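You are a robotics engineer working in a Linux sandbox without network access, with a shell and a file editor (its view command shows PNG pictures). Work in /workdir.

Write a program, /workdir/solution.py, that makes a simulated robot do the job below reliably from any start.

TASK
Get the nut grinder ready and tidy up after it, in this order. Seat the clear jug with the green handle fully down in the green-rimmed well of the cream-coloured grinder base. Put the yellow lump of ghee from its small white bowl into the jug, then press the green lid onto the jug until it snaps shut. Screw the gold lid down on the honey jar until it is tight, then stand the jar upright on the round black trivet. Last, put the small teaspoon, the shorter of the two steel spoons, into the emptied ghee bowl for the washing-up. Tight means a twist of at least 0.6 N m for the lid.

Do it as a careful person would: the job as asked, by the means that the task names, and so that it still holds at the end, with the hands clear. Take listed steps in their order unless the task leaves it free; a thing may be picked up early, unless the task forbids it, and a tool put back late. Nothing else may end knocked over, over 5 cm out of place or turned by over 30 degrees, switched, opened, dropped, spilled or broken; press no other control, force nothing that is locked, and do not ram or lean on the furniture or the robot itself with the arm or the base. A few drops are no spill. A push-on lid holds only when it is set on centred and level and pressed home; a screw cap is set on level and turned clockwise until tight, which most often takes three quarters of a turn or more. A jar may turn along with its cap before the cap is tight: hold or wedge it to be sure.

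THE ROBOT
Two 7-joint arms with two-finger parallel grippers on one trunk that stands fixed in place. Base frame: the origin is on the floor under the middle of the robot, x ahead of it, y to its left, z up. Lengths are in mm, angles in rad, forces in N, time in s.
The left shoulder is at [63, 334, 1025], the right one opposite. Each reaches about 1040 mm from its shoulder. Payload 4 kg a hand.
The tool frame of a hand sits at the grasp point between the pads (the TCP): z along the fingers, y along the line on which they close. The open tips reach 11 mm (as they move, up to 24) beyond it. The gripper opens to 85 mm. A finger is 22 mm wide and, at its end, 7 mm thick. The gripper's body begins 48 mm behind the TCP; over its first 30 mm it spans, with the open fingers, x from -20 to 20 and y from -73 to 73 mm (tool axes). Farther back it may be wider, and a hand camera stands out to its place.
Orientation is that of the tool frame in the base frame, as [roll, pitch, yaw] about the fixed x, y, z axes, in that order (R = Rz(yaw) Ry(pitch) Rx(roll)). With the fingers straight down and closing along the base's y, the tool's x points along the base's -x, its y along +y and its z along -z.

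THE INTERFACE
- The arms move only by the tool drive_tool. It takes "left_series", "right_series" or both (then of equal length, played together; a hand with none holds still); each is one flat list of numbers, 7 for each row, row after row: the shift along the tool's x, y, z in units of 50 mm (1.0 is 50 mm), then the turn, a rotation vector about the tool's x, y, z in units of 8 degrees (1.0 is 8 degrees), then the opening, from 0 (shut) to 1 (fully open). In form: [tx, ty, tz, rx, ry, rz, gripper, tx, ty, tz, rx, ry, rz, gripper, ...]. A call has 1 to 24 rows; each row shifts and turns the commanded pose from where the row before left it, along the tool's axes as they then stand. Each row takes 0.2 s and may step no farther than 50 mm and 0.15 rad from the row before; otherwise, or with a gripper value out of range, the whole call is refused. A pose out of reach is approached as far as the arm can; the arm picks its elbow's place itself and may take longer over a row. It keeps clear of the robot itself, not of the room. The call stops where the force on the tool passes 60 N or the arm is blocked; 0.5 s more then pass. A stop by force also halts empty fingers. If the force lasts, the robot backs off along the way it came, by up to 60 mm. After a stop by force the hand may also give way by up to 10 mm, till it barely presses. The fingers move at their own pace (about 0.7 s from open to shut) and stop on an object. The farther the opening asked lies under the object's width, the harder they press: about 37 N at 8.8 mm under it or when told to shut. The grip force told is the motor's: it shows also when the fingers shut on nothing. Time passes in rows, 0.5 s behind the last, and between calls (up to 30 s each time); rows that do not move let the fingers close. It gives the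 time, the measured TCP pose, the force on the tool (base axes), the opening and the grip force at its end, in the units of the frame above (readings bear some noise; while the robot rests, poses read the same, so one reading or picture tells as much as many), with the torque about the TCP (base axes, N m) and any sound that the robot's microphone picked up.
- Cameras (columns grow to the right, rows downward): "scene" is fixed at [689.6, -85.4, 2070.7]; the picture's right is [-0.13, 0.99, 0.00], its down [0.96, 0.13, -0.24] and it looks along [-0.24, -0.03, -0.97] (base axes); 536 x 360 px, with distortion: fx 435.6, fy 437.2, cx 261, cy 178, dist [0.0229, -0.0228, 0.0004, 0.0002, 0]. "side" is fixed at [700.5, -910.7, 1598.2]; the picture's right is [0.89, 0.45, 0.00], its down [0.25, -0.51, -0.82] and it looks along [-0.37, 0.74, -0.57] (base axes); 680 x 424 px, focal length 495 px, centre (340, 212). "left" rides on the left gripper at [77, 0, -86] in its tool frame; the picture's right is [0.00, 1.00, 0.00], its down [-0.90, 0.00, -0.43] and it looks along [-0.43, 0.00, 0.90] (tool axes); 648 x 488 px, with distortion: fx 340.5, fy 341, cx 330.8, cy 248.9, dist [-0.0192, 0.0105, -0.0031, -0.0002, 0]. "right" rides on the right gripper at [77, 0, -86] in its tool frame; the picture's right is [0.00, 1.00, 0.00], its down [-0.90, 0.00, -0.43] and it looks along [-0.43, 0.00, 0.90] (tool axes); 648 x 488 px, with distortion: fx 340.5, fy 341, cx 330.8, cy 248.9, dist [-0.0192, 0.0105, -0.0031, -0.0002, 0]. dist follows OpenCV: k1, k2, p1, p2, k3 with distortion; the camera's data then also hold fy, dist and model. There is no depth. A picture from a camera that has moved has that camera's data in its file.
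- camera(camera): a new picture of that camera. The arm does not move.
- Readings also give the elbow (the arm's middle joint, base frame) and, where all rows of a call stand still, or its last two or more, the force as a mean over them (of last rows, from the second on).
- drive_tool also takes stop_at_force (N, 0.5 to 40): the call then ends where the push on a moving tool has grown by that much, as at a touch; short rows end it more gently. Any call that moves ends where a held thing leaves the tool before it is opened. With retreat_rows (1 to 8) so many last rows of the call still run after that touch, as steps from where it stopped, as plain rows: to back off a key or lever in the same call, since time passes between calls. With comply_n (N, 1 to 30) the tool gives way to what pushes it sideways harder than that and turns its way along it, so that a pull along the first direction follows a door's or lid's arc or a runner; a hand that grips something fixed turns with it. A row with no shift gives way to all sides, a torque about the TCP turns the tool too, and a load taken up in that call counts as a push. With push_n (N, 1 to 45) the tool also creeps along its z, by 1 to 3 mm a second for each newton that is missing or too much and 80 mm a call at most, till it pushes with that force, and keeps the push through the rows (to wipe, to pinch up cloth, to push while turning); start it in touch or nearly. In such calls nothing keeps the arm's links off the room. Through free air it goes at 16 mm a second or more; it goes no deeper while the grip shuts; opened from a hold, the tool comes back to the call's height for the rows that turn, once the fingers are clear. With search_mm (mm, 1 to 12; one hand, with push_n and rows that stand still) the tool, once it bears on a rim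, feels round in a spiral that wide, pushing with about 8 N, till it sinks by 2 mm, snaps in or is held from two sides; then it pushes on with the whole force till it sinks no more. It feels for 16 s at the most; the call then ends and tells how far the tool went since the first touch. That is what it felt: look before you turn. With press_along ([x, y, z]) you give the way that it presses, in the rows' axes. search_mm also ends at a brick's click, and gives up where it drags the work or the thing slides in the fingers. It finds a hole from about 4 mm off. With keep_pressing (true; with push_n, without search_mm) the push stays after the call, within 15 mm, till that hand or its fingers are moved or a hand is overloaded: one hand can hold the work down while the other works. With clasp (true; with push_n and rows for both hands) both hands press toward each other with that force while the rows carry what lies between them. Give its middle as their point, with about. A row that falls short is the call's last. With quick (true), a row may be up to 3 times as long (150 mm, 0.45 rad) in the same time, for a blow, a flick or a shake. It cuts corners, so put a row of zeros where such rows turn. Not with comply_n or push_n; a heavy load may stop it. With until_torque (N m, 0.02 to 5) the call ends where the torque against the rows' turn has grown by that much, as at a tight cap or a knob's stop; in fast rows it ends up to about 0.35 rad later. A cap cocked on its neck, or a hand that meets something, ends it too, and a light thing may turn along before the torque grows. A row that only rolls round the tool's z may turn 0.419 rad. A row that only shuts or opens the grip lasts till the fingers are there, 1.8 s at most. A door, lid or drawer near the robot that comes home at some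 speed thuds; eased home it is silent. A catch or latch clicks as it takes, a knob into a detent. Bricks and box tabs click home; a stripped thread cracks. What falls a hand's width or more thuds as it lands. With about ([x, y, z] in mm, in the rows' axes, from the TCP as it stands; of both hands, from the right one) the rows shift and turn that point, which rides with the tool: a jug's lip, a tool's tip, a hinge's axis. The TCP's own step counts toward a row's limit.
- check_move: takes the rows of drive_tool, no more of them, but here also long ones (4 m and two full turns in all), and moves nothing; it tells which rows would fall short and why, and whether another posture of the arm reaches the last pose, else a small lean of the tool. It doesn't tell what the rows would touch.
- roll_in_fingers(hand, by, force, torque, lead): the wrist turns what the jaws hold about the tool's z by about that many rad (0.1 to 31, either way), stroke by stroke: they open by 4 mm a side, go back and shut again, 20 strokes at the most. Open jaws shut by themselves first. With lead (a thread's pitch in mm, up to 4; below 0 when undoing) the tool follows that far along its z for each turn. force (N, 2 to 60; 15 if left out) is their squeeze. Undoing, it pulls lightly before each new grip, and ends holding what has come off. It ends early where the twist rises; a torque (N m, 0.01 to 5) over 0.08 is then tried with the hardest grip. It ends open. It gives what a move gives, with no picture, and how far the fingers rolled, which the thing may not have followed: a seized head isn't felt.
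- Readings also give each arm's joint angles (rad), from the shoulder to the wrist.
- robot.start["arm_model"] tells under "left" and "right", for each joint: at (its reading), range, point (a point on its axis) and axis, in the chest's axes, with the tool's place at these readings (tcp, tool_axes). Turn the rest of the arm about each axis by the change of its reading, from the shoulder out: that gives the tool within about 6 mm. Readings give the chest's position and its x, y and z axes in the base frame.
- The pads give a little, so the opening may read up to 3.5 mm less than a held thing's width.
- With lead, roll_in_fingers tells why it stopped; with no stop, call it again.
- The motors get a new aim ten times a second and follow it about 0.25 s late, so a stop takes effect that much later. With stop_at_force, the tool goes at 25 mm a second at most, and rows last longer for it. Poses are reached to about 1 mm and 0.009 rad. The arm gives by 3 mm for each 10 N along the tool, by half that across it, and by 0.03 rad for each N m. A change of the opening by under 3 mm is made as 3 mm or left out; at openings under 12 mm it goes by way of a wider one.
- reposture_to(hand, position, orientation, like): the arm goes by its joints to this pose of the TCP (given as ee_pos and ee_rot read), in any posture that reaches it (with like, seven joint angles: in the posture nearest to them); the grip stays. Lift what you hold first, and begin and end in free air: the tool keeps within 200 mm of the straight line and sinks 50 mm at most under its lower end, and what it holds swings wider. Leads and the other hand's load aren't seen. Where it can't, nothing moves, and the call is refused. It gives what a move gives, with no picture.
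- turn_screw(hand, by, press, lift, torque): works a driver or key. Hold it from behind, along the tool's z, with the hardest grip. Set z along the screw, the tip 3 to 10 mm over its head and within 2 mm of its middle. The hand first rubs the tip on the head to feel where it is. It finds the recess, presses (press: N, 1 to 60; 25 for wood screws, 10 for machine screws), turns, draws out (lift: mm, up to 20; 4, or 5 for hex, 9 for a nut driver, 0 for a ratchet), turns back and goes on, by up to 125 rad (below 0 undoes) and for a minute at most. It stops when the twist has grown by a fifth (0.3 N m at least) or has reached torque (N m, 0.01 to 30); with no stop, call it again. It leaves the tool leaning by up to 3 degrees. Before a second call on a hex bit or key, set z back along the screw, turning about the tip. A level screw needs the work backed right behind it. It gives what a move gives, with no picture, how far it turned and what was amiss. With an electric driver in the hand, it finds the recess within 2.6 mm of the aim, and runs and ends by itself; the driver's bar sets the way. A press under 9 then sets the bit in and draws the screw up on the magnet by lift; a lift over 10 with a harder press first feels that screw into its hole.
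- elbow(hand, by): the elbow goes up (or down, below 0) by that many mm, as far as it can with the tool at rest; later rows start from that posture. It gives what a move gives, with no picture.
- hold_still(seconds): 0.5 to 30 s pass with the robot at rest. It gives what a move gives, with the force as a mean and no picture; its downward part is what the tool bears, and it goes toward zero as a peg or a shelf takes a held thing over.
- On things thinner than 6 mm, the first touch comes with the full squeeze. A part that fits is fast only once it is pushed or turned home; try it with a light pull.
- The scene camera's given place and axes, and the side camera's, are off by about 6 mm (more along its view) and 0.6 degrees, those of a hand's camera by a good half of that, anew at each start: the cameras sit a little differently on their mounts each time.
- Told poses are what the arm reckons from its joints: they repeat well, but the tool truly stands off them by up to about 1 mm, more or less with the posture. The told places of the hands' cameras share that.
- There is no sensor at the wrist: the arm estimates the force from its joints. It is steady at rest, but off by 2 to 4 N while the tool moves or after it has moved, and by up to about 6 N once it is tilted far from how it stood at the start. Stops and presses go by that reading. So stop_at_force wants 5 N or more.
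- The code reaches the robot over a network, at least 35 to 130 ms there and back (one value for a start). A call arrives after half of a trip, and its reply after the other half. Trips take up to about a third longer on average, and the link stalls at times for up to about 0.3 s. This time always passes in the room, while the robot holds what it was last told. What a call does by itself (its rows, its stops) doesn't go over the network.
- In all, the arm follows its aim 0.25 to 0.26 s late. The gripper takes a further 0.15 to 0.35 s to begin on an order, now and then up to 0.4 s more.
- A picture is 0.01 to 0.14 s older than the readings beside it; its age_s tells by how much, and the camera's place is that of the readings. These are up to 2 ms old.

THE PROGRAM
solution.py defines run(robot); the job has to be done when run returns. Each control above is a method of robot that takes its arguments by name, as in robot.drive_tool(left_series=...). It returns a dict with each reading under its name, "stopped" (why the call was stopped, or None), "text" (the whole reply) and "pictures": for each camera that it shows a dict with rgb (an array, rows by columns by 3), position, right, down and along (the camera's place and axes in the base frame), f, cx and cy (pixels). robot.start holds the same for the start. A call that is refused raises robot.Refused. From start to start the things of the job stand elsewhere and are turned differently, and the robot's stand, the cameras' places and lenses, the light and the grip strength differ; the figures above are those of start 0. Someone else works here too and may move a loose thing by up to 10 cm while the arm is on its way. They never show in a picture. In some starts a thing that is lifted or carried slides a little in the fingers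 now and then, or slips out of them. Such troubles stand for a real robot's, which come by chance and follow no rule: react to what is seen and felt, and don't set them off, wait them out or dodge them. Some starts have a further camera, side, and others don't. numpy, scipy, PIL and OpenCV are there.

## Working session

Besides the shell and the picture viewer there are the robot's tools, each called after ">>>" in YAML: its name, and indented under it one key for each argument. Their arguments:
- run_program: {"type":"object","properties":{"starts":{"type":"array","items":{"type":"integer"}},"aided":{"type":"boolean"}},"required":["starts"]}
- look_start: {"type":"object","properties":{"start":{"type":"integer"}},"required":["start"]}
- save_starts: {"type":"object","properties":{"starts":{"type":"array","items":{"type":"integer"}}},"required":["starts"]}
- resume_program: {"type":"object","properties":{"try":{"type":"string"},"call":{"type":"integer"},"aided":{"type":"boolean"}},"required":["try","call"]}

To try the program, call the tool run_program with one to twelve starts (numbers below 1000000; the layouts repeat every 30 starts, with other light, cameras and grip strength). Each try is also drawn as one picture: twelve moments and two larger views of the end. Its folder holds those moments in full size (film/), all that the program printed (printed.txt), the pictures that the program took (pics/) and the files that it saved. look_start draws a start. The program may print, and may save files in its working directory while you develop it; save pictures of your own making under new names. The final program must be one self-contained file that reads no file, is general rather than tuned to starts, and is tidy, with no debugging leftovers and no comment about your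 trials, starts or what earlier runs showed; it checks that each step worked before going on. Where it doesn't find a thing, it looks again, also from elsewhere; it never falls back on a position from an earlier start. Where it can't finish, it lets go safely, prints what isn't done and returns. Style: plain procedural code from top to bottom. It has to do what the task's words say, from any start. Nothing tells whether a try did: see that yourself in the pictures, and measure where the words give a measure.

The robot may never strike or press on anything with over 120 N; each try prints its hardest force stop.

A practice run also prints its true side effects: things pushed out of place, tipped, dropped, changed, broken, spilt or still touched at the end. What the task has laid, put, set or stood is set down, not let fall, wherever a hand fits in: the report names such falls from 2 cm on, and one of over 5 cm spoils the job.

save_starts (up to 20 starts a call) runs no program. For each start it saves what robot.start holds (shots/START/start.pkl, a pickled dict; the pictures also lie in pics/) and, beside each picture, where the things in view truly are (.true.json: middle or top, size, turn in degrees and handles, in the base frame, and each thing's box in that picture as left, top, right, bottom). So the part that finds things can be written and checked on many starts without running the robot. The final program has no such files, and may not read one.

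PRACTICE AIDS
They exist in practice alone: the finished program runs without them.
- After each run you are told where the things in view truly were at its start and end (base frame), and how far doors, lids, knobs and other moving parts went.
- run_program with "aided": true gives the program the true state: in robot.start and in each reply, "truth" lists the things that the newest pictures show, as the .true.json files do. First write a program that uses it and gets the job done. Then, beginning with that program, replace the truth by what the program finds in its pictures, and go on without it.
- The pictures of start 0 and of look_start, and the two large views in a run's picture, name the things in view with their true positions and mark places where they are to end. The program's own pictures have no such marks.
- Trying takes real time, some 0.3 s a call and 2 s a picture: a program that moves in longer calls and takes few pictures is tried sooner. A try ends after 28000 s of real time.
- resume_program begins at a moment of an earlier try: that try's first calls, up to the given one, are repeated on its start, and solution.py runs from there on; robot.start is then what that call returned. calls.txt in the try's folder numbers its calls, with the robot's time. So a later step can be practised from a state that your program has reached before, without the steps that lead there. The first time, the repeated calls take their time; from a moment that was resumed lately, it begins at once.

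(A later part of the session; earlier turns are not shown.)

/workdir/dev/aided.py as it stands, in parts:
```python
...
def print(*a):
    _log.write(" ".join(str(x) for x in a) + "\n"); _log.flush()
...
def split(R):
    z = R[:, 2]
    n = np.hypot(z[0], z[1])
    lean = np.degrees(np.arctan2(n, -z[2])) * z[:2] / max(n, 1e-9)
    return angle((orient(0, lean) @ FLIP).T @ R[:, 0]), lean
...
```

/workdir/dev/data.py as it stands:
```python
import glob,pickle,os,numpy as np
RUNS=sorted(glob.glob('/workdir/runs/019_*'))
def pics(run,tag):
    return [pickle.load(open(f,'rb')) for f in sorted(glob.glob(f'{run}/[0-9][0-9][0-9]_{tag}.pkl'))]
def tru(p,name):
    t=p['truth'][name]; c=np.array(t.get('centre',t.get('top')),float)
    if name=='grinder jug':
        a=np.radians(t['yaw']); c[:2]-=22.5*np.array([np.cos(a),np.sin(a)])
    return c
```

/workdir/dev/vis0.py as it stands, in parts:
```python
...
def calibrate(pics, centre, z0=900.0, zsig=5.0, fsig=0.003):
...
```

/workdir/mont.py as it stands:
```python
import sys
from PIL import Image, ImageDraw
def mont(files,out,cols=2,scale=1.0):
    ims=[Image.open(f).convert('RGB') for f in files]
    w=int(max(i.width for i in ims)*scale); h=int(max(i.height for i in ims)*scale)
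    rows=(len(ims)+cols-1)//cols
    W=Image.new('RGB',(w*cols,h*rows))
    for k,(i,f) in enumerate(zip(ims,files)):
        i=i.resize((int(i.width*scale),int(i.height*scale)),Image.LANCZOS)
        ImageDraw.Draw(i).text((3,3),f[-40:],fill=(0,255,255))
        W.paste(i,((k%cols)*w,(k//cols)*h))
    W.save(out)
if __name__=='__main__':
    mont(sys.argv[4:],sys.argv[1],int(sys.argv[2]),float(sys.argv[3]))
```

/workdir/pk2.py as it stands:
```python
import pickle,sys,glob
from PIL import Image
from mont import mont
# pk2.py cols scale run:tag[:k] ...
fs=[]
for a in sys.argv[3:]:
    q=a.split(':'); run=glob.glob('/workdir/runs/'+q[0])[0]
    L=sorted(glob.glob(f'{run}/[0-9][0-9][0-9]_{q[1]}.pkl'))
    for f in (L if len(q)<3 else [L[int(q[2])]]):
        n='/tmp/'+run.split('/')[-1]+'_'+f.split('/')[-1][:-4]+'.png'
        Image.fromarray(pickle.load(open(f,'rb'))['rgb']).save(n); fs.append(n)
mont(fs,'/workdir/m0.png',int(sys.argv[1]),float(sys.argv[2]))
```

View /workdir/m1.png

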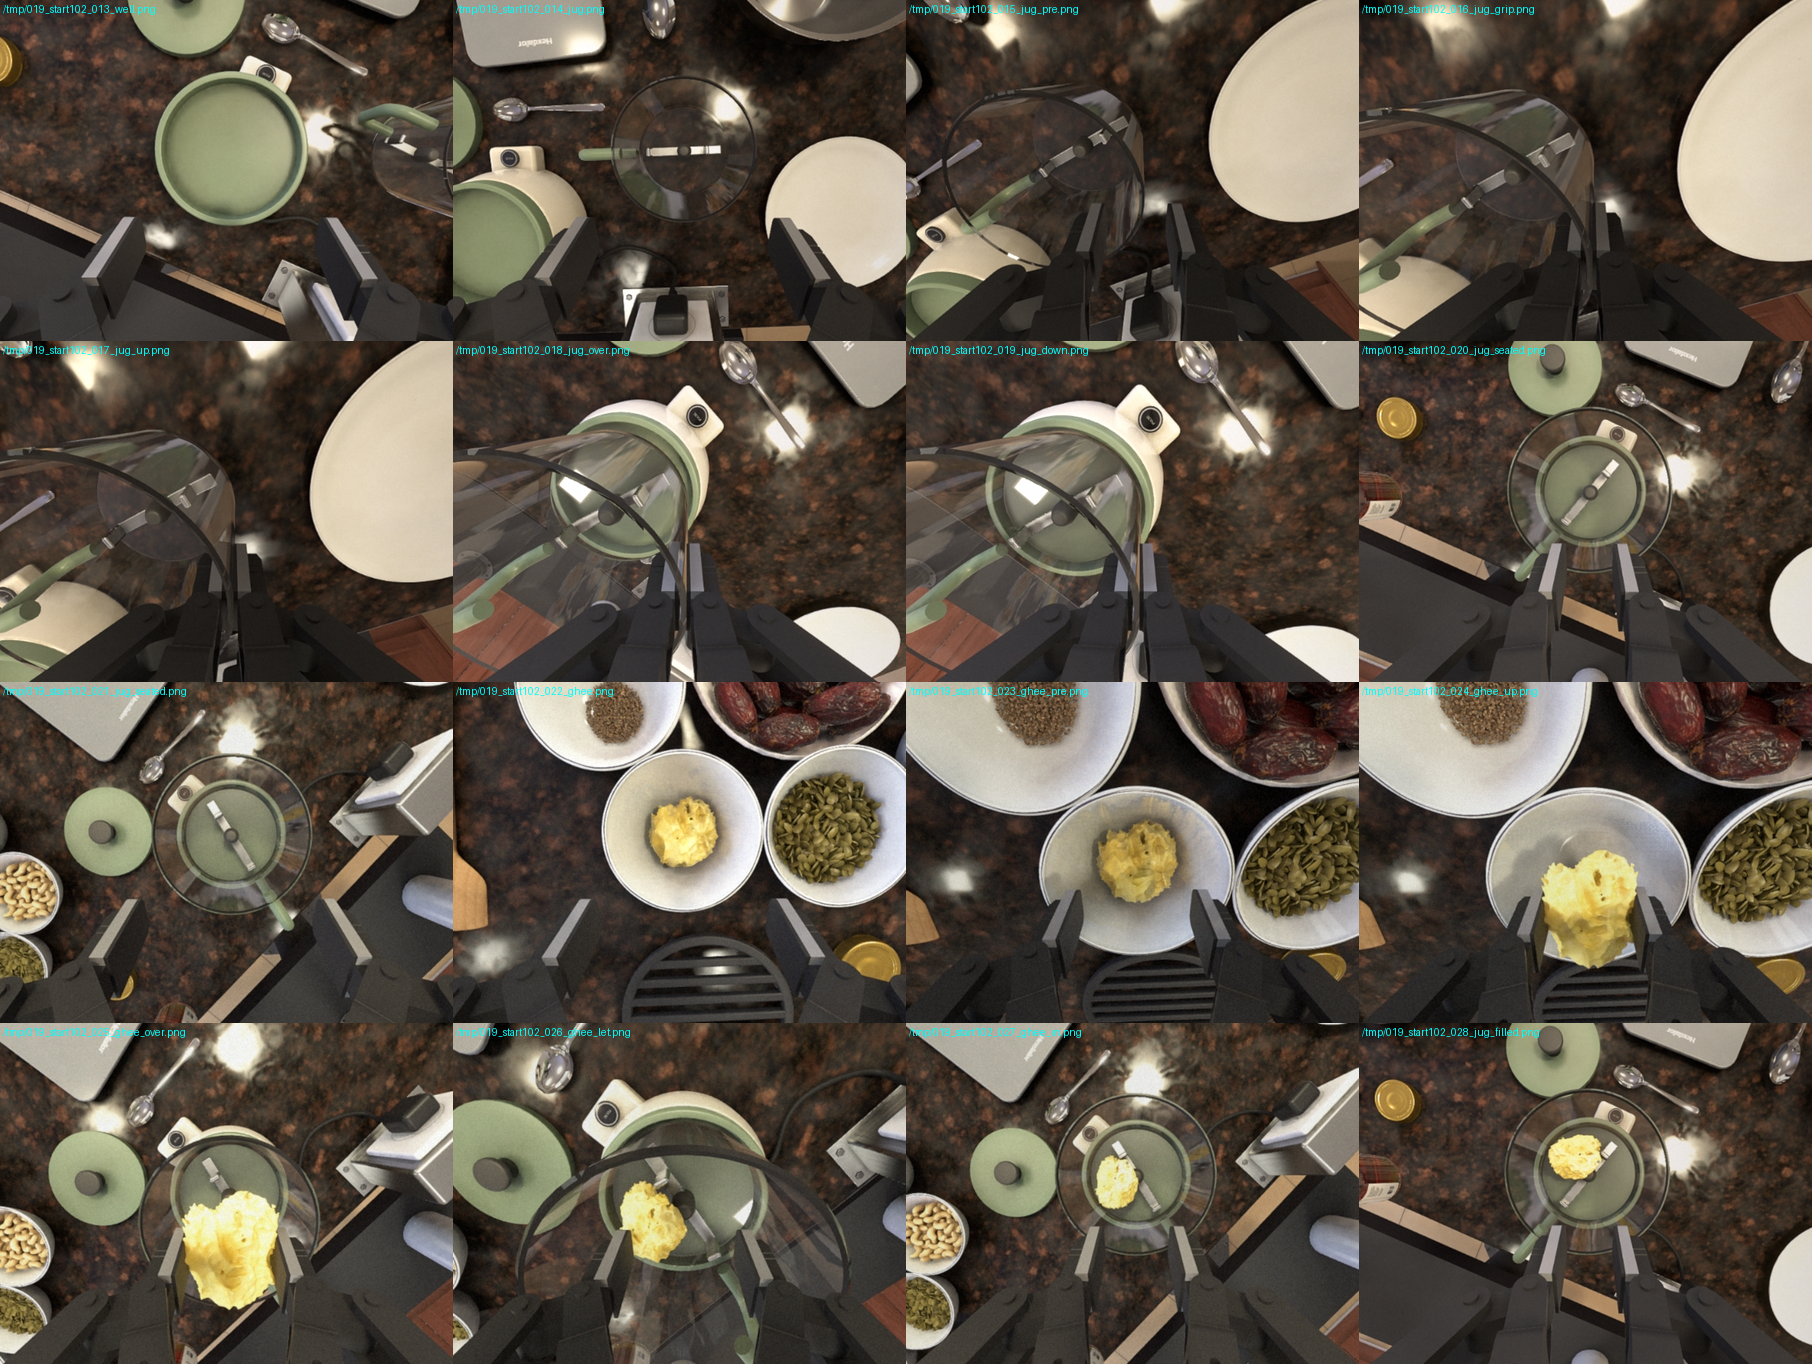

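View /workdir/m0.png

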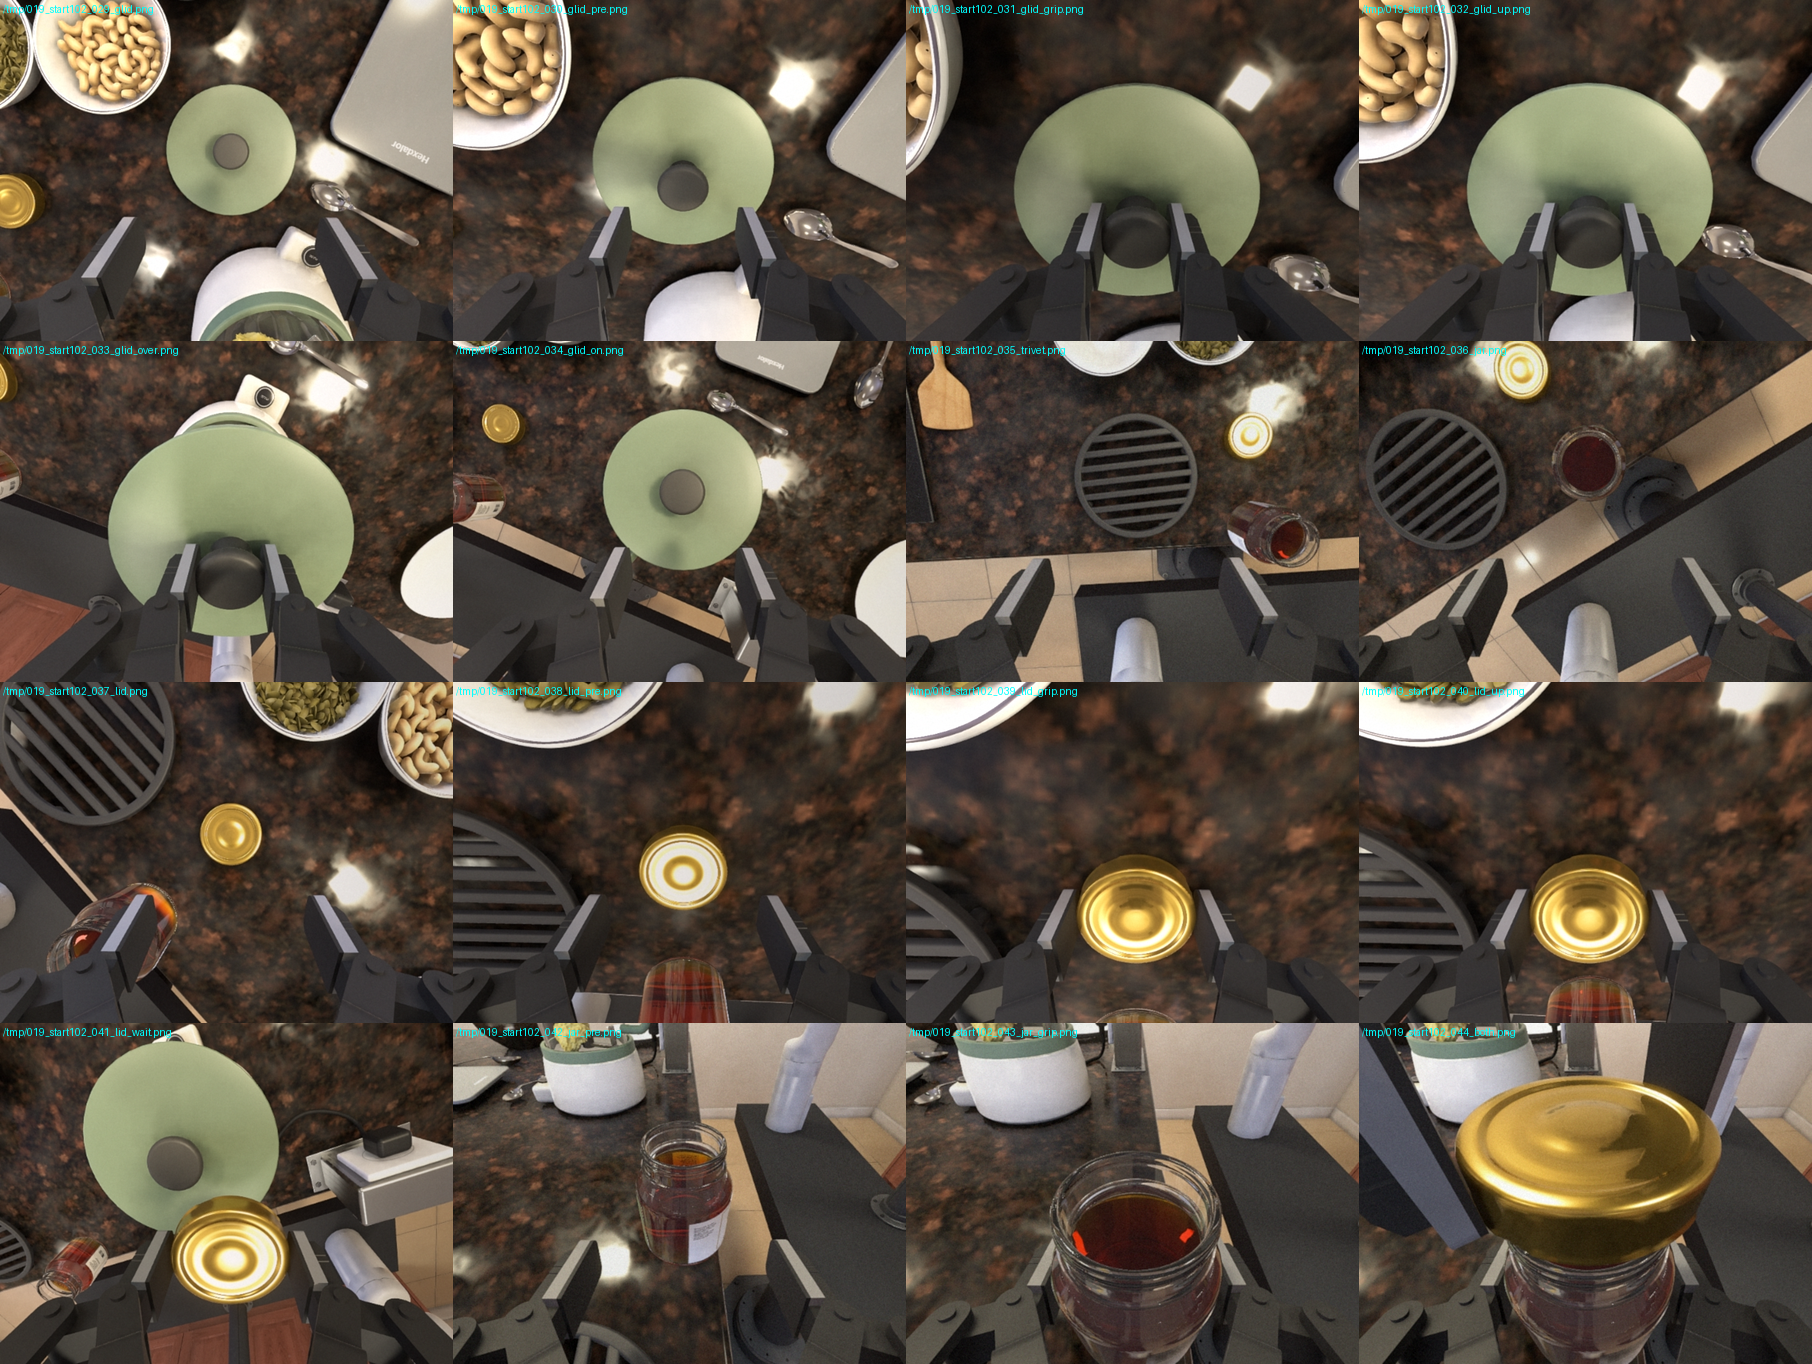

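```bash
cd /workdir; R=019_start102; python pk2.py 4 0.7 $R:both_r $R:touch $R:stroke:0 $R:screwed $R:jar_over $R:jar_stood $R:jar_done $R:bowl $R:spoon $R:spoon_pre $R:spoon_grip $R:spoon_up $R:spoon_over $R:spoon_down $R:spoon_let $R:spoon_done; python -c "
import sys; sys.path.insert(0,'dev')
from data import *
p=pics(RUNS[0],'spoon_done')[0]
print(p.keys())
for k,v in p['truth'].items(): print(v)
" | cut -c1-230
```

```text
dict_keys(['position', 'right', 'down', 'along', 'f', 'cx', 'cy', 'fy', 'dist', 'model', 'age_s', 'rgb', 'pose', 'hand', 'width', 'truth'])
{'name': 'grinder jug', 'centre': [460.0, -134.0, 1029.0], 'size': [169.0, 124.0, 110.0], 'yaw': 165.0, 'tilt': 0, 'foot_top_z': [974.0, 1084.0]}
{'name': 'grinder well', 'top': [480.0, -140.0, 973.0], 'size': [120.0, 120.0], 'yaw': 90.0}
{'name': 'ghee lump', 'centre': [493.0, -118.0, 1003.0], 'corners': [[469.0, -106.0, 1010.0], [491.0, -143.0, 1018.0], [517.0, -133.0, 1003.0], [494.0, -91.0, 1001.0]], 'top_z': 1026.0}
{'name': 'honey jar', 'centre': [415.0, 309.0, 966.0], 'size': [70.0, 70.0, 96.0], 'yaw': -80.0, 'tilt': 0, 'foot_top_z': [918.0, 1014.0]}
{'name': 'trivet', 'centre': [415.0, 310.0, 909.0], 'size': [160.0, 160.0, 18.0], 'yaw': 93.0, 'tilt': 0, 'foot_top_z': [900.0, 918.0]}
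{'name': 'teaspoon', 'centre': [611.0, 366.0, 942.0], 'size': [140.0, 29.0, 14.0], 'yaw': -129.0, 'tilt': 31, 'foot_top_z': [899.0, 984.0], 'handles': [[621.0, 379.0, 951.0]]}
{'name': 'ghee bowl', 'centre': [586.0, 336.0, 925.0], 'size': [115.0, 114.0, 49.0], 'yaw': 90.0, 'tilt': 0, 'foot_top_z': [900.0, 949.0]}
{'name': 'nut grinder plug', 'centre': [387.0, -330.0, 978.0], 'size': [36.0, 40.0, 43.0], 'yaw': 90.0, 'tilt': 90, 'foot_top_z': [958.0, 998.0]}
{'name': 'lid', 'centre': [415.0, 309.0, 1011.0], 'size': [60.0, 59.0, 14.0], 'yaw': 132.0, 'tilt': 0, 'foot_top_z': [1004.0, 1018.0]}
{'name': 'nut grinder', 'centre': [493.0, -140.0, 944.0], 'size': [156.0, 181.0, 88.0], 'yaw': 90.0, 'tilt': 0, 'foot_top_z': [900.0, 988.0]}
{'name': 'nut grinder cord', 'centre': [422.0, -278.0, 910.0], 'corners': [[397.0, -329.0, 927.0], [410.0, -330.0, 904.0], [425.0, -195.0, 918.0], [425.0, -195.0, 918.0]], 'top_z': 948.0}
{'name': 'pumpkin seed bowl', 'centre': [590.0, 219.0, 925.0], 'size': [115.0, 114.0, 49.0], 'yaw': 90.0, 'tilt': 0, 'foot_top_z': [900.0, 949.0]}
{'name': 'pulse key', 'centre': [569.0, -140.0, 931.0], 'handles': [[569.0, -140.0, 933.0]], 'moves': 'slides', 'axis': [0.0, 0.0, -1.0], 'now': -0.0, 'shut_open': [0.0, 2.0]}
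{'name': 'cashew bowl', 'centre': [646.0, 118.0, 925.0], 'size': [115.0, 114.0, 49.0], 'yaw': 90.0, 'tilt': 0, 'foot_top_z': [900.0, 949.0]}
{'name': 'grinder lid', 'centre': [481.0, -139.0, 1093.0], 'size': [134.0, 133.0, 36.0], 'yaw': 85.0, 'tilt': 0, 'foot_top_z': [1075.0, 1111.0]}
{'name': 'date', 'centre': [704.0, 255.0, 933.0], 'size': [51.0, 26.0, 20.0], 'yaw': 42.0, 'tilt': 17, 'foot_top_z': [916.0, 950.0]}
{'name': 'wooden spatula', 'centre': [640.0, 545.0, 906.0], 'size': [297.0, 57.0, 11.0], 'yaw': 178.0, 'tilt': 0, 'foot_top_z': [900.0, 911.0], 'handles': [[701.0, 543.0, 906.0]]}
{'name': 'grinder beater', 'centre': [479.0, -139.0, 990.0], 'moves': 'turns', 'axis': [0.0, 0.0, 1.0], 'pivot': [481.0, -139.0, 981.0], 'now': -0.1, 'shut_open': [0.0, 360.0]}
{'name': 'cardamom bowl', 'centre': [686.0, 392.0, 925.0], 'size': [115.0, 114.0, 49.0], 'yaw': 90.0, 'tilt': 0, 'foot_top_z': [900.0, 949.0]}
{'name': 'side plate', 'centre': [480.0, -550.0, 910.0], 'size': [200.0, 197.0, 20.0], 'yaw': 90.0, 'tilt': 0, 'foot_top_z': [900.0, 920.0]}
{'name': 'spoon', 'centre': [800.0, -325.0, 909.0], 'size': [189.0, 39.0, 18.0], 'yaw': -179.0, 'tilt': 0, 'foot_top_z': [900.0, 918.0], 'handles': [[826.0, -324.0, 908.0]]}
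{'name': 'steel mixing bowl', 'centre': [770.0, -490.0, 950.0], 'size': [220.0, 217.0, 100.0], 'yaw': 90.0, 'tilt': 0, 'foot_top_z': [900.0, 1000.0]}
{'name': 'kitchen scale', 'centre': [795.0, -170.0, 909.0], 'size': [170.0, 220.0, 18.0], 'yaw': 94.0, 'tilt': 0, 'foot_top_z': [900.0, 918.0]}
{'name': 'pistachio bowl', 'centre': [761.0, 104.0, 925.0], 'size': [115.0, 114.0, 49.0], 'yaw': 90.0, 'tilt': 0, 'foot_top_z': [900.0, 949.0]}
{'name': 'kitchen scale tare button', 'centre': [877.0, -109.0, 919.0], 'handles': [[877.0, -109.0, 921.0]], 'moves': 'slides', 'axis': [0.0, 0.0, -1.0], 'now': -0.0, 'shut_open': [0.0, 2.0]}
```

View /workdir/m0.png

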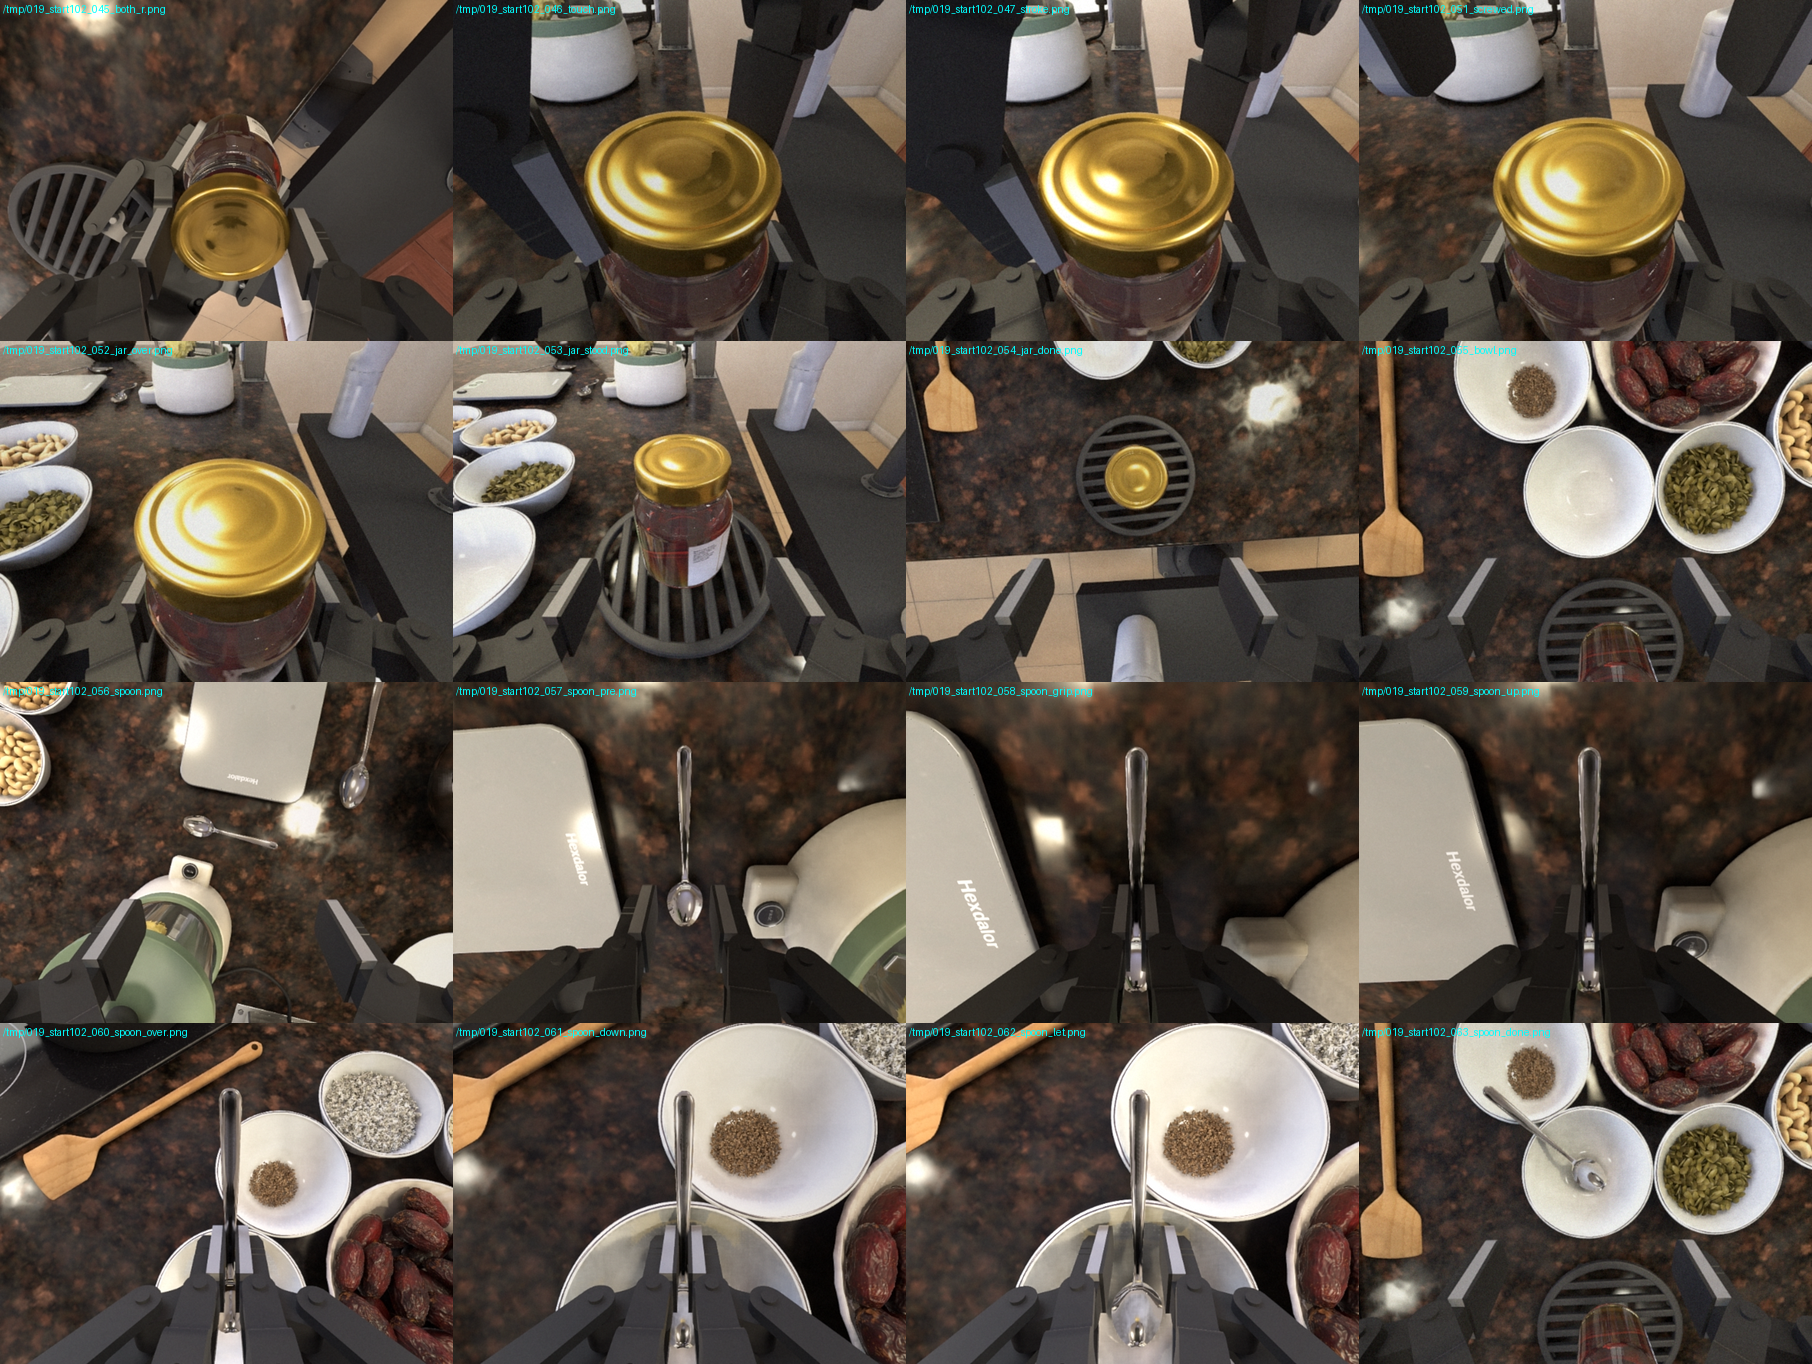

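```bash
mkdir -p /workdir/dev/cache; cd /workdir/dev; cat > cal2.py <<'E'
from vis0 import *
from data import *
import sys,io,contextlib
out={}
for run in RUNS:
    for hand,s in (('right',-1),('left',1)):
        P=pics(run,'survey_'+hand)
        with contextlib.redirect_stdout(io.StringIO()) as f:
            x=calibrate(P,(520,s*200),900.0,zsig=0.3,fsig=1e-5)
        out[(run,hand)]=x
        print(run[-3:],hand[0],f.getvalue().strip().split('\n',1)[1].replace('\n','')[:120])
pickle.dump(out,open('cals2.pkl','wb'))
E
python cal2.py; grep -h "  jug \|  lid " ../runs/019_*/log.txt | grep -v "^[0-9]" | sed 's/array//g; s/np.float64//g' | awk 'length>70' | cut -c1-110 | head -30
```

```text
102 r  -0.0000e+00  1.7700e-02]275 0.21 0.21 [ 1.2424e+00 -2.1710e-01  3.5486e+00 -2.4000e-03  5.3000e-03  3.0000e-03 -0.0000e
102 l  -0.0000e+00  2.3298e+00]452 0.28 0.17 [ 0.0489 -0.2328 -0.092  -0.     -0.0027 -0.0031  0.      1.3275]
104 r   0.000e+00  3.810e-02]252 0.19 0.2 [-3.2803e+00  3.4970e-01 -1.0363e+00  3.0000e-04  1.8000e-03  1.6000e-03  0.0000e+00
104 l   0.0000e+00  4.1580e-01]351 0.22 0.16 [ 1.7018e+00 -6.8300e-02  3.8994e+00  2.0000e-04  3.2000e-03 -5.4000e-03  0.0000e
105 r  -0.0000e+00 -4.8990e-01]354 0.21 0.2 [-9.9820e-01 -2.0926e+00 -5.3039e+00 -7.1000e-03  1.0000e-04  4.0000e-03 -0.0000e+
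105 l  -0.0000e+00  2.1133e+00]478 0.28 0.15 [-7.9370e-01 -2.5262e+00 -1.5857e+00  1.0000e-03 -6.0000e-04 -4.1000e-03 -0.0000e
107 r   0.000e+00 -3.270e-02]275 0.3 0.3 [-8.412e-01 -7.906e-01 -4.387e-01 -3.000e-04 -2.100e-03  5.800e-03  0.000e+00 -3.470e
107 l  -0.000e+00  1.098e-01]315 0.42 0.32 [-1.5061e+00 -7.0500e-02  3.0890e-01 -7.3000e-03  1.0000e-03  2.9000e-03 -0.0000e+0
108 r  -0.0000e+00 -8.3900e-01]318 0.21 0.21 [ 2.1815e+00 -5.7010e-01  7.6530e-01  4.0000e-04  2.0000e-04  3.6000e-03 -0.0000e
108 l  -0.0000e+00  8.6450e-01]419 0.33 0.18 [ 1.0539e+00 -6.0500e-02 -1.2740e+00  3.0000e-04  1.9000e-03 -0.0000e+00 -0.0000e
109 r  -0.0000e+00 -2.7200e-02]224 0.18 0.17 [-1.5065e+00  2.4915e+00 -3.1576e+00 -9.0000e-04  4.9000e-03  6.0000e-04 -0.0000e
109 l   0.0000e+00  1.7470e-01]480 0.13 0.14 [-2.8887e+00 -3.3800e-01  2.9846e+00 -2.0000e-03 -4.1000e-03  1.2000e-03  0.0000e
110 r 277 0.52 0.52 [-1.8158 -1.0315 -1.3166  0.004  -0.0027  0.006  -0.     -1.8807]
110 l   0.0000e+00  1.2200e-02]352 0.64 0.4 [-0.5123  0.0505  0.75    0.0009 -0.004  -0.0009 -0.     -0.2943]
111 r  -0.0000e+00 -1.0950e-01]253 0.28 0.29 [ 2.0347e+00  9.1920e-01 -5.2347e+00 -5.5000e-03 -4.4000e-03 -1.0000e-04 -0.0000e
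111 l   0.0000e+00  1.3650e-01]221 0.48 0.39 [-1.0245e+00  7.1810e-01 -4.3508e+00  5.3000e-03  4.2000e-03 -6.4000e-03 -0.0000e
112 r 274 0.2 0.2 [ 0.2016  0.7684 -2.1622  0.0046 -0.0052  0.0036 -0.     -0.0792]
112 l 311 0.31 0.21 [ 2.3214e+00  8.9350e-01 -1.2470e+00  3.7000e-03 -3.6000e-03 -5.3000e-03 -0.0000e+00  1.1000e-03]
117 r   0.0000e+00 -1.1790e-01]311 0.31 0.3 [ 1.5468e+00 -1.4877e+00  2.0913e+00 -2.2000e-03 -9.0000e-04  9.6000e-03  0.0000e+
117 l   0.0000e+00  1.0875e+00]460 0.23 0.15 [-1.7138e+00 -1.4666e+00  1.3767e+00  1.0000e-03 -2.0000e-03 -0.0000e+00  0.0000e
119 r   0.0000e+00 -1.1370e-01]253 0.25 0.24 [ 2.9132e+00 -1.5800e-01  4.2869e+00 -5.7000e-03 -2.7000e-03  5.2000e-03  0.0000e
119 l  -0.0000e+00 -5.9000e-03]417 0.4 0.28 [-2.1832e+00  5.6120e-01 -5.2447e+00 -2.8000e-03 -6.1000e-03  2.7000e-03 -0.0000e+
125 r  -0.000e+00  1.580e-02]167 0.47 0.48 [ 8.5300e-01  2.6112e+00 -3.7110e-01 -1.5000e-03 -5.0000e-03  1.9000e-03 -0.0000e+0
125 l   0.0000e+00  1.9898e+00]334 0.54 0.39 [-2.6810e-01 -2.5370e-01  5.9199e+00  3.9000e-03 -1.0000e-03 -3.3000e-03  0.0000e
  jug (([ 480.62838816, -141.20184051]), 164.0, (1060.0)) 0 [ 480. -140.]
  lid (([ 481., -141.]), 85.0, (1118.0)) 0 (([ 480.62838816, -140.20184051]), 164.0, (1029.0))
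  lid (([431., -91.]), 88.0, (1118.0)) 0 (([430.62838816, -90.20184051]), 164.0, (1029.0))
  jug (([ 431.62838816, -140.20184051]), 164.0, (1059.0)) 0 [ 430. -140.]
  lid (([ 430., -140.]), 87.0, (1118.0)) 4 (([ 430.62838816, -140.20184051]), 164.0, (1029.0))
  jug (([ 430.62838816, -141.20184051]), 164.0, (1060.0)) 0 [ 430. -140.]
  lid (([ 431., -141.]), 86.0, (1119.0)) 4 (([ 430.73333109, -140.82342851]), 165.0, (1029.0))
  jug (([ 430.73333109, -139.82342851]), 165.0, (1060.0)) 0 [ 430. -140.]
  lid (([ 430., -139.]), 86.0, (1119.0)) 7 (([ 430.73333109, -139.82342851]), 165.0, (1029.0))
  lid (([480., -91.]), 87.0, (1117.0)) 0 (([480.73333109, -89.82342851]), 165.0, (1029.0))
  jug (([ 431.08661163, -190.2932024 ]), 169.0, (1060.0)) 0 [ 430. -190.]
  lid (([ 430., -191.]), 84.0, (1117.0)) 0 (([ 430.08661163, -190.2932024 ]), 169.0, (1029.0))
  lid (([430., -91.]), 88.0, (1118.0)) 0 (([429.73333109, -90.82342851]), 165.0, (1029.0))
  jug (([ 430.73333109, -140.82342851]), 165.0, (1060.0)) 0 [ 430. -140.]
  lid (([ 430., -141.]), 86.0, (1118.0)) 0 (([ 429.73333109, -140.82342851]), 165.0, (1029.0))
  jug (([ 431.73333109, -139.82342851]), 165.0, (1054.0)) 0 [ 430. -140.]
  lid (([ 430., -138.]), 84.0, (1117.0)) 9 (([ 430.73333109, -139.82342851]), 165.0, (1029.0))
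  jug (([ 430.73333109, -190.82342851]), 165.0, (1060.0)) 1 [ 430. -190.]
  lid (([ 430., -190.]), 84.0, (1118.0)) 0 (([ 430.73333109, -189.82342851]), 165.0, (1029.0))
  jug (([ 430.73333109, -140.82342851]), 165.0, (1060.0)) 0 [ 430. -140.]
  lid (([ 431., -141.]), 86.0, (1118.0)) 0 (([ 430.73333109, -140.82342851]), 165.0, (1029.0))
```

```bash
cd /workdir/dev; cat > vis.py <<'E'
import numpy as np
import cv2
from scipy.optimize import least_squares
from scipy.spatial.transform import Rotation as Rot

norm = np.linalg.norm
TABLE = 900.0
UP = np.array([0.0, 0.0, 1.0])


def rotvec(v):
    return Rot.from_rotvec(np.asarray(v, float)).as_matrix()


def wrap(deg):
    return (deg + 180.0) % 360.0 - 180.0


def unit(deg):
    return np.stack([np.cos(np.radians(deg)), np.sin(np.radians(deg))], -1)


def angle(v):
    return np.degrees(np.arctan2(v[1], v[0]))


def at(xy, z):
    xy = np.asarray(xy, float)[..., :2]
    return np.concatenate([xy, np.broadcast_to(z, xy.shape[:-1])[..., None]], -1)


def above(x, limit, soft):
    return np.clip((x - limit) / soft + 0.5, 0.0, 1.0)


def blur(image, sigma):
    return cv2.GaussianBlur(image, (0, 0), sigma)


# ---------------------------------------------------------------- pictures

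def make_view(picture, tool, opening, seat):
    """A picture with its camera, its colour maps, and NaN where the fingers hide the room."""
    u, _, vt = np.linalg.svd(np.array([picture["right"], picture["down"], picture["along"]], float))
    view = {"told": (np.array(picture["position"], float), u @ vt), "tool": tool,
            "f": np.array([picture["f"], picture.get("fy", picture["f"])], float),
            "c": np.array([picture["cx"], picture["cy"]], float),
            "dist": np.array(picture.get("dist", np.zeros(5)), float)}
    view = reseated(view, seat)
    rgb = np.asarray(picture["rgb"], np.float32)
    d = rays(view, np.stack(np.meshgrid(np.arange(rgb.shape[1]), np.arange(rgb.shape[0])), -1)) @ tool[1]
    eye = (view["at"] - tool[0]) @ tool[1]
    hidden = np.zeros(rgb.shape[:2], bool)
    for x in (13, -13):
        q = eye + d * ((x - eye[0]) / np.minimum(d[..., :1], -1e-3))
        hidden |= (q[..., 2] < 27 - opening / 7) & (abs(q[..., 1]) > opening / 2 - 2.5)
    hidden |= q[..., 2] < -32
    view["rgb"] = np.where(hidden[..., None], np.nan, rgb).astype(np.float32)
    view["log"] = np.log(view["rgb"] + 12)
    r, g, b = cv2.split(np.log(blur(rgb, 1.0) + 4))
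    level, tint, warmth = np.exp(g), 2 * g - r - b, r - b
    maps = {"tint": tint, "warmth": warmth, "level": level,
            "green": above(tint, 0.22, 0.08) * above(-warmth, -0.52, 0.12) * above(level, 55, 20),
            "yellow": above(tint, 0.3, 0.12) * above(warmth, 0.5, 0.15) * above(level, 110, 40),
            "gold": above(tint, 0.3, 0.15) * above(warmth, 0.7, 0.2) * above(level, 55, 30),
            "white": above(-abs(tint - 0.05), -0.17, 0.08) * above(-warmth, -0.42, 0.15) * above(level, 105, 40),
            "grey": above(-abs(tint), -0.12, 0.08) * above(-warmth, -0.3, 0.15) * above(-level, -150, 60),
            "red": above(-tint, 0.2, 0.2)}
    view.update({name: np.where(hidden, np.nan, m).astype(np.float32) for name, m in maps.items()})
    return view


def reseated(view, seat):
    """The view with its camera shifted and turned by the error of its mount."""
    position, axes = view["told"]
    return {**view, "at": position + seat[:3] @ axes, "axes": rotvec(seat[3:]) @ axes}


def bend(n, d):
    x, y = n[..., 0], n[..., 1]
    r2 = np.minimum(x * x + y * y, 2.5)
    k = 1 + r2 * (d[0] + r2 * (d[1] + r2 * d[4]))
    return np.stack([x * k + 2 * d[2] * x * y + d[3] * (r2 + 2 * x * x),
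                     y * k + d[2] * (r2 + 2 * y * y) + 2 * d[3] * x * y], -1)


def project(view, points):
    q = (points - view["at"]) @ view["axes"].T
    n = np.clip(q[..., :2] / np.maximum(q[..., 2:], 1e-3), -5, 5)
    return bend(n, view["dist"]) * view["f"] + view["c"]


def rays(view, pixels):
    n = m = (pixels - view["c"]) / view["f"]
    for _ in range(3):
        n = n + m - bend(n, view["dist"])
    return at(n, 1.0) @ view["axes"]


def on_level(view, pixels, z):
    d = rays(view, pixels)
    return view["at"] + d * ((z - view["at"][2]) / d[..., 2:])


def sample(view, layer, points):
    """A layer of the view at a 2-D array of points in the room; NaN where they are not seen."""
    px = project(view, points).astype(np.float32)
    return cv2.remap(view[layer], px[..., 0], px[..., 1], cv2.INTER_LINEAR, borderValue=(np.nan,) * 4)


def grid(centre, half, step):
    t = np.arange(-round(half / step), round(half / step) + 1) * step
    return np.stack(np.meshgrid(centre[0] + t, centre[1] + t, indexing="ij"), -1)


def peak(score):
    """Row and column of the best score, to a fraction of a cell."""
    i, j = np.unravel_index(score[1:-1, 1:-1].argmax(), np.array(score.shape) - 2)
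    near = score[i:i + 3, j:j + 3]
    bow = np.maximum([2 * near[1, 1] - near[0, 1] - near[2, 1], 2 * near[1, 1] - near[1, 0] - near[1, 2]], 1e-9)
    return np.array([i, j]) + 1 + np.clip([near[2, 1] - near[0, 1], near[1, 2] - near[1, 0]] / bow / 2, -1, 1)


def stone_matches(views, centre, reach):
    """Pixels at which two views show the same patch of the stone counter."""
    points = at(grid(centre, 330, 1.0), TABLE)
    stone = []
    for view in views:
        rgb = sample(view, "log", points)
        other = ~(rgb.max(-1) < np.log(160))
        red = np.nan_to_num(rgb[..., 0], nan=4.0)
        brown = cv2.blur(np.nan_to_num(rgb[..., 0] - rgb[..., 2]), (37, 37)) > 0.08
        stone.append((blur(red, 1.2) - blur(red, 6), brown & (cv2.blur(other.astype(np.float32), (49, 49)) < 0.005)))
    found = []
    for a, (first, clear_a) in enumerate(stone):
        for b, (second, clear_b) in enumerate(stone[:a]):
            for i, j in 40 + 24 * np.argwhere((clear_a & clear_b)[40:-40:24, 40:-40:24]):
                w = 18 + reach
                score = cv2.matchTemplate(second[i - w:i + w + 1, j - w:j + w + 1],
                                          first[i - 18:i + 19, j - 18:j + 19], cv2.TM_CCOEFF_NORMED)
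                if score[1:-1, 1:-1].max() >= max(0.7, score.max()):
                    there = points[i, j] + at(peak(score) - reach, 0)
                    found.append([a, b, *project(views[a], points[i, j]), *project(views[b], there)])
    return np.array(found).reshape(-1, 6)


def find_seat(views, centre):
    """The error of a hand camera's mount: the one with which its views agree about the counter."""
    spread = np.array([2.5, 2.5, 3.5, 0.005, 0.005, 0.005])
    seat = np.zeros(6)
    for reach in (18, 4):
        pairs = stone_matches([reseated(v, seat) for v in views], centre, reach)

        def misfit(seat):
            gap = np.zeros((len(pairs), 2))
            for k, view in enumerate(reseated(v, seat) for v in views):
                gap[pairs[:, 0] == k] += on_level(view, pairs[pairs[:, 0] == k, 2:4], TABLE)[:, :2]
                gap[pairs[:, 1] == k] -= on_level(view, pairs[pairs[:, 1] == k, 4:6], TABLE)[:, :2]
            return np.concatenate([gap.ravel(), 0.7 * seat / spread])

        fit = least_squares(misfit, seat, loss="soft_l1", f_scale=0.7, x_scale=spread)
        seat = fit.x
    return seat, len(pairs), np.median(abs(fit.fun))
E
cat > dat.py <<'E'
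import glob,pickle,os,numpy as np
import vis
from vis import *
from data import RUNS,pics,tru
SEATS=pickle.load(open('/workdir/dev/seats.pkl','rb')) if os.path.exists('/workdir/dev/seats.pkl') else {}
def views(run,tag,raw=False):
    out=[]
    for p in pics(run,tag):
        v=make_view(p,p['pose'],p['width'],np.zeros(6) if raw else SEATS[(run,p['hand'])]); v['truth']=p['truth']; v['hand']=p['hand']; v['raw']=p['rgb']; out.append(v)
    return out
def u8(a,gam=0.7): 
    a=np.nan_to_num(a)
    if a.ndim==2: a=np.dstack([a*255]*3); gam=1
    return (255*(np.clip(a,0,255)/255)**gam).astype(np.uint8).copy()
def save(T,cols,out='/workdir/m0.png',scale=1):
    T=list(T)
    while len(T)%cols: T.append(np.zeros_like(T[0]))
    im=np.vstack([np.hstack(T[i:i+cols]) for i in range(0,len(T),cols)])
    if scale!=1: im=cv2.resize(im,None,fx=scale,fy=scale,interpolation=cv2.INTER_AREA if scale<1 else cv2.INTER_CUBIC)
    cv2.imwrite(out,im[...,::-1])
np.set_printoptions(suppress=True,precision=2,linewidth=200)
E
cat > cal3.py <<'E'
from dat import *
import time
out={}
for run in RUNS:
    s=''
    for hand,sg in (('right',-1),('left',1)):
        t=time.time(); V=views(run,'survey_'+hand,True); t1=time.time()
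        x,n,r=find_seat(V,(520,sg*200)); out[(run,hand)]=x
        s+=f' {hand[0]} {n} {r:.2f} {x[:3].round(1)} {(x[3:]*1000).round(1)} t{t1-t:.1f} {time.time()-t1:.1f}'
    print(run[-3:],s)
pickle.dump(out,open('seats.pkl','wb'))
E
python cal3.py; python - <<'E'
import sys; sys.path.insert(0,'/workdir/dev')
from dat import *
R=RUNS[0]
T=[]
for t in ['well','jug_over','ghee_up','glid_up','lid_up','spoon_pre','spoon_up','jar_grip']:
    v=views(R,t)[0]; im=v['raw'].copy(); m=np.isnan(v['level']); im[m]=im[m]*0.6+np.array([0,0,100]); T.append(im)
save(T,4,scale=0.7)
E
```

```text
102  r 269 0.21 [ 1.4 -0.2  3.6] [-2.5  5.6  2.9] t0.3 1.2 l 373 0.20 [ 0.1 -1.1  0.8] [ 1.2 -2.7 -3.1] t0.3 1.4
104  r 226 0.17 [-2.8 -0.  -1. ] [1.2 2.9 2. ] t0.3 1.1 l 239 0.16 [ 1.8 -0.2  3.9] [ 0.6  3.5 -5.6] t0.3 1.1
105  r 301 0.22 [-1.1 -2.1 -5.8] [-6.6 -0.2  4. ] t0.2 1.1 l 323 0.14 [-1.  -3.  -1.4] [ 1.9 -1.  -4.3] t0.2 1.2
107  r 239 0.27 [-0.2 -1.3 -0.8] [ 1.  -0.6  5.9] t0.2 1.1 l 223 0.32 [-1.5  0.5  0.1] [-8.4  1.   3.2] t0.2 1.1
108  r 294 0.24 [ 1.9 -0.2  0.2] [ 0.1 -0.5  3.6] t0.2 1.2 l 329 0.19 [ 1.3 -0.1 -1.3] [ 0.5  2.2 -0.2] t0.2 1.3
109  r 232 0.15 [-1.2  2.9 -3.2] [-1.8  5.4  0.9] t0.2 1.2 l 447 0.13 [-2.8 -0.7  3. ] [-1.2 -3.9  1.2] t0.2 1.3
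110  r 190 0.56 [-3.4  0.2 -3. ] [ 2.7 -6.4  5.3] t0.3 1.1 l 278 0.32 [-0.3 -0.   0.6] [ 1.  -3.4 -0.3] t0.3 1.2
111  r 231 0.29 [ 1.7  0.9 -5.4] [-5.3 -5.1 -0.6] t0.3 1.1 l 167 0.31 [-0.3  0.6 -4.5] [ 5.7  5.8 -5.8] t0.3 1.1
112  r 253 0.18 [ 0.2  0.9 -2.3] [ 4.2 -5.2  3.3] t0.3 1.1 l 198 0.20 [ 2.   1.1 -1.1] [ 3.3 -4.1 -5.6] t0.2 1.2
117  r 275 0.30 [ 1.4 -1.4  1.8] [-2.1 -1.1  9.7] t0.3 1.2 l 332 0.12 [-1.4 -1.4  1.4] [ 0.7 -1.4  0.2] t0.3 1.2
119  r 201 0.17 [ 2.3 -0.4  3.9] [-4.9 -4.1  5.4] t0.3 1.1 l 303 0.29 [-2.3  0.2 -5.2] [-2.  -6.   2.4] t0.3 1.2
125  r 159 0.43 [ 0.7  2.1 -1. ] [-0.2 -5.2  2.3] t0.2 1.1 l 281 0.34 [-0.6 -0.3  6. ] [ 3.9 -1.9 -3. ] t0.2 1.2
```

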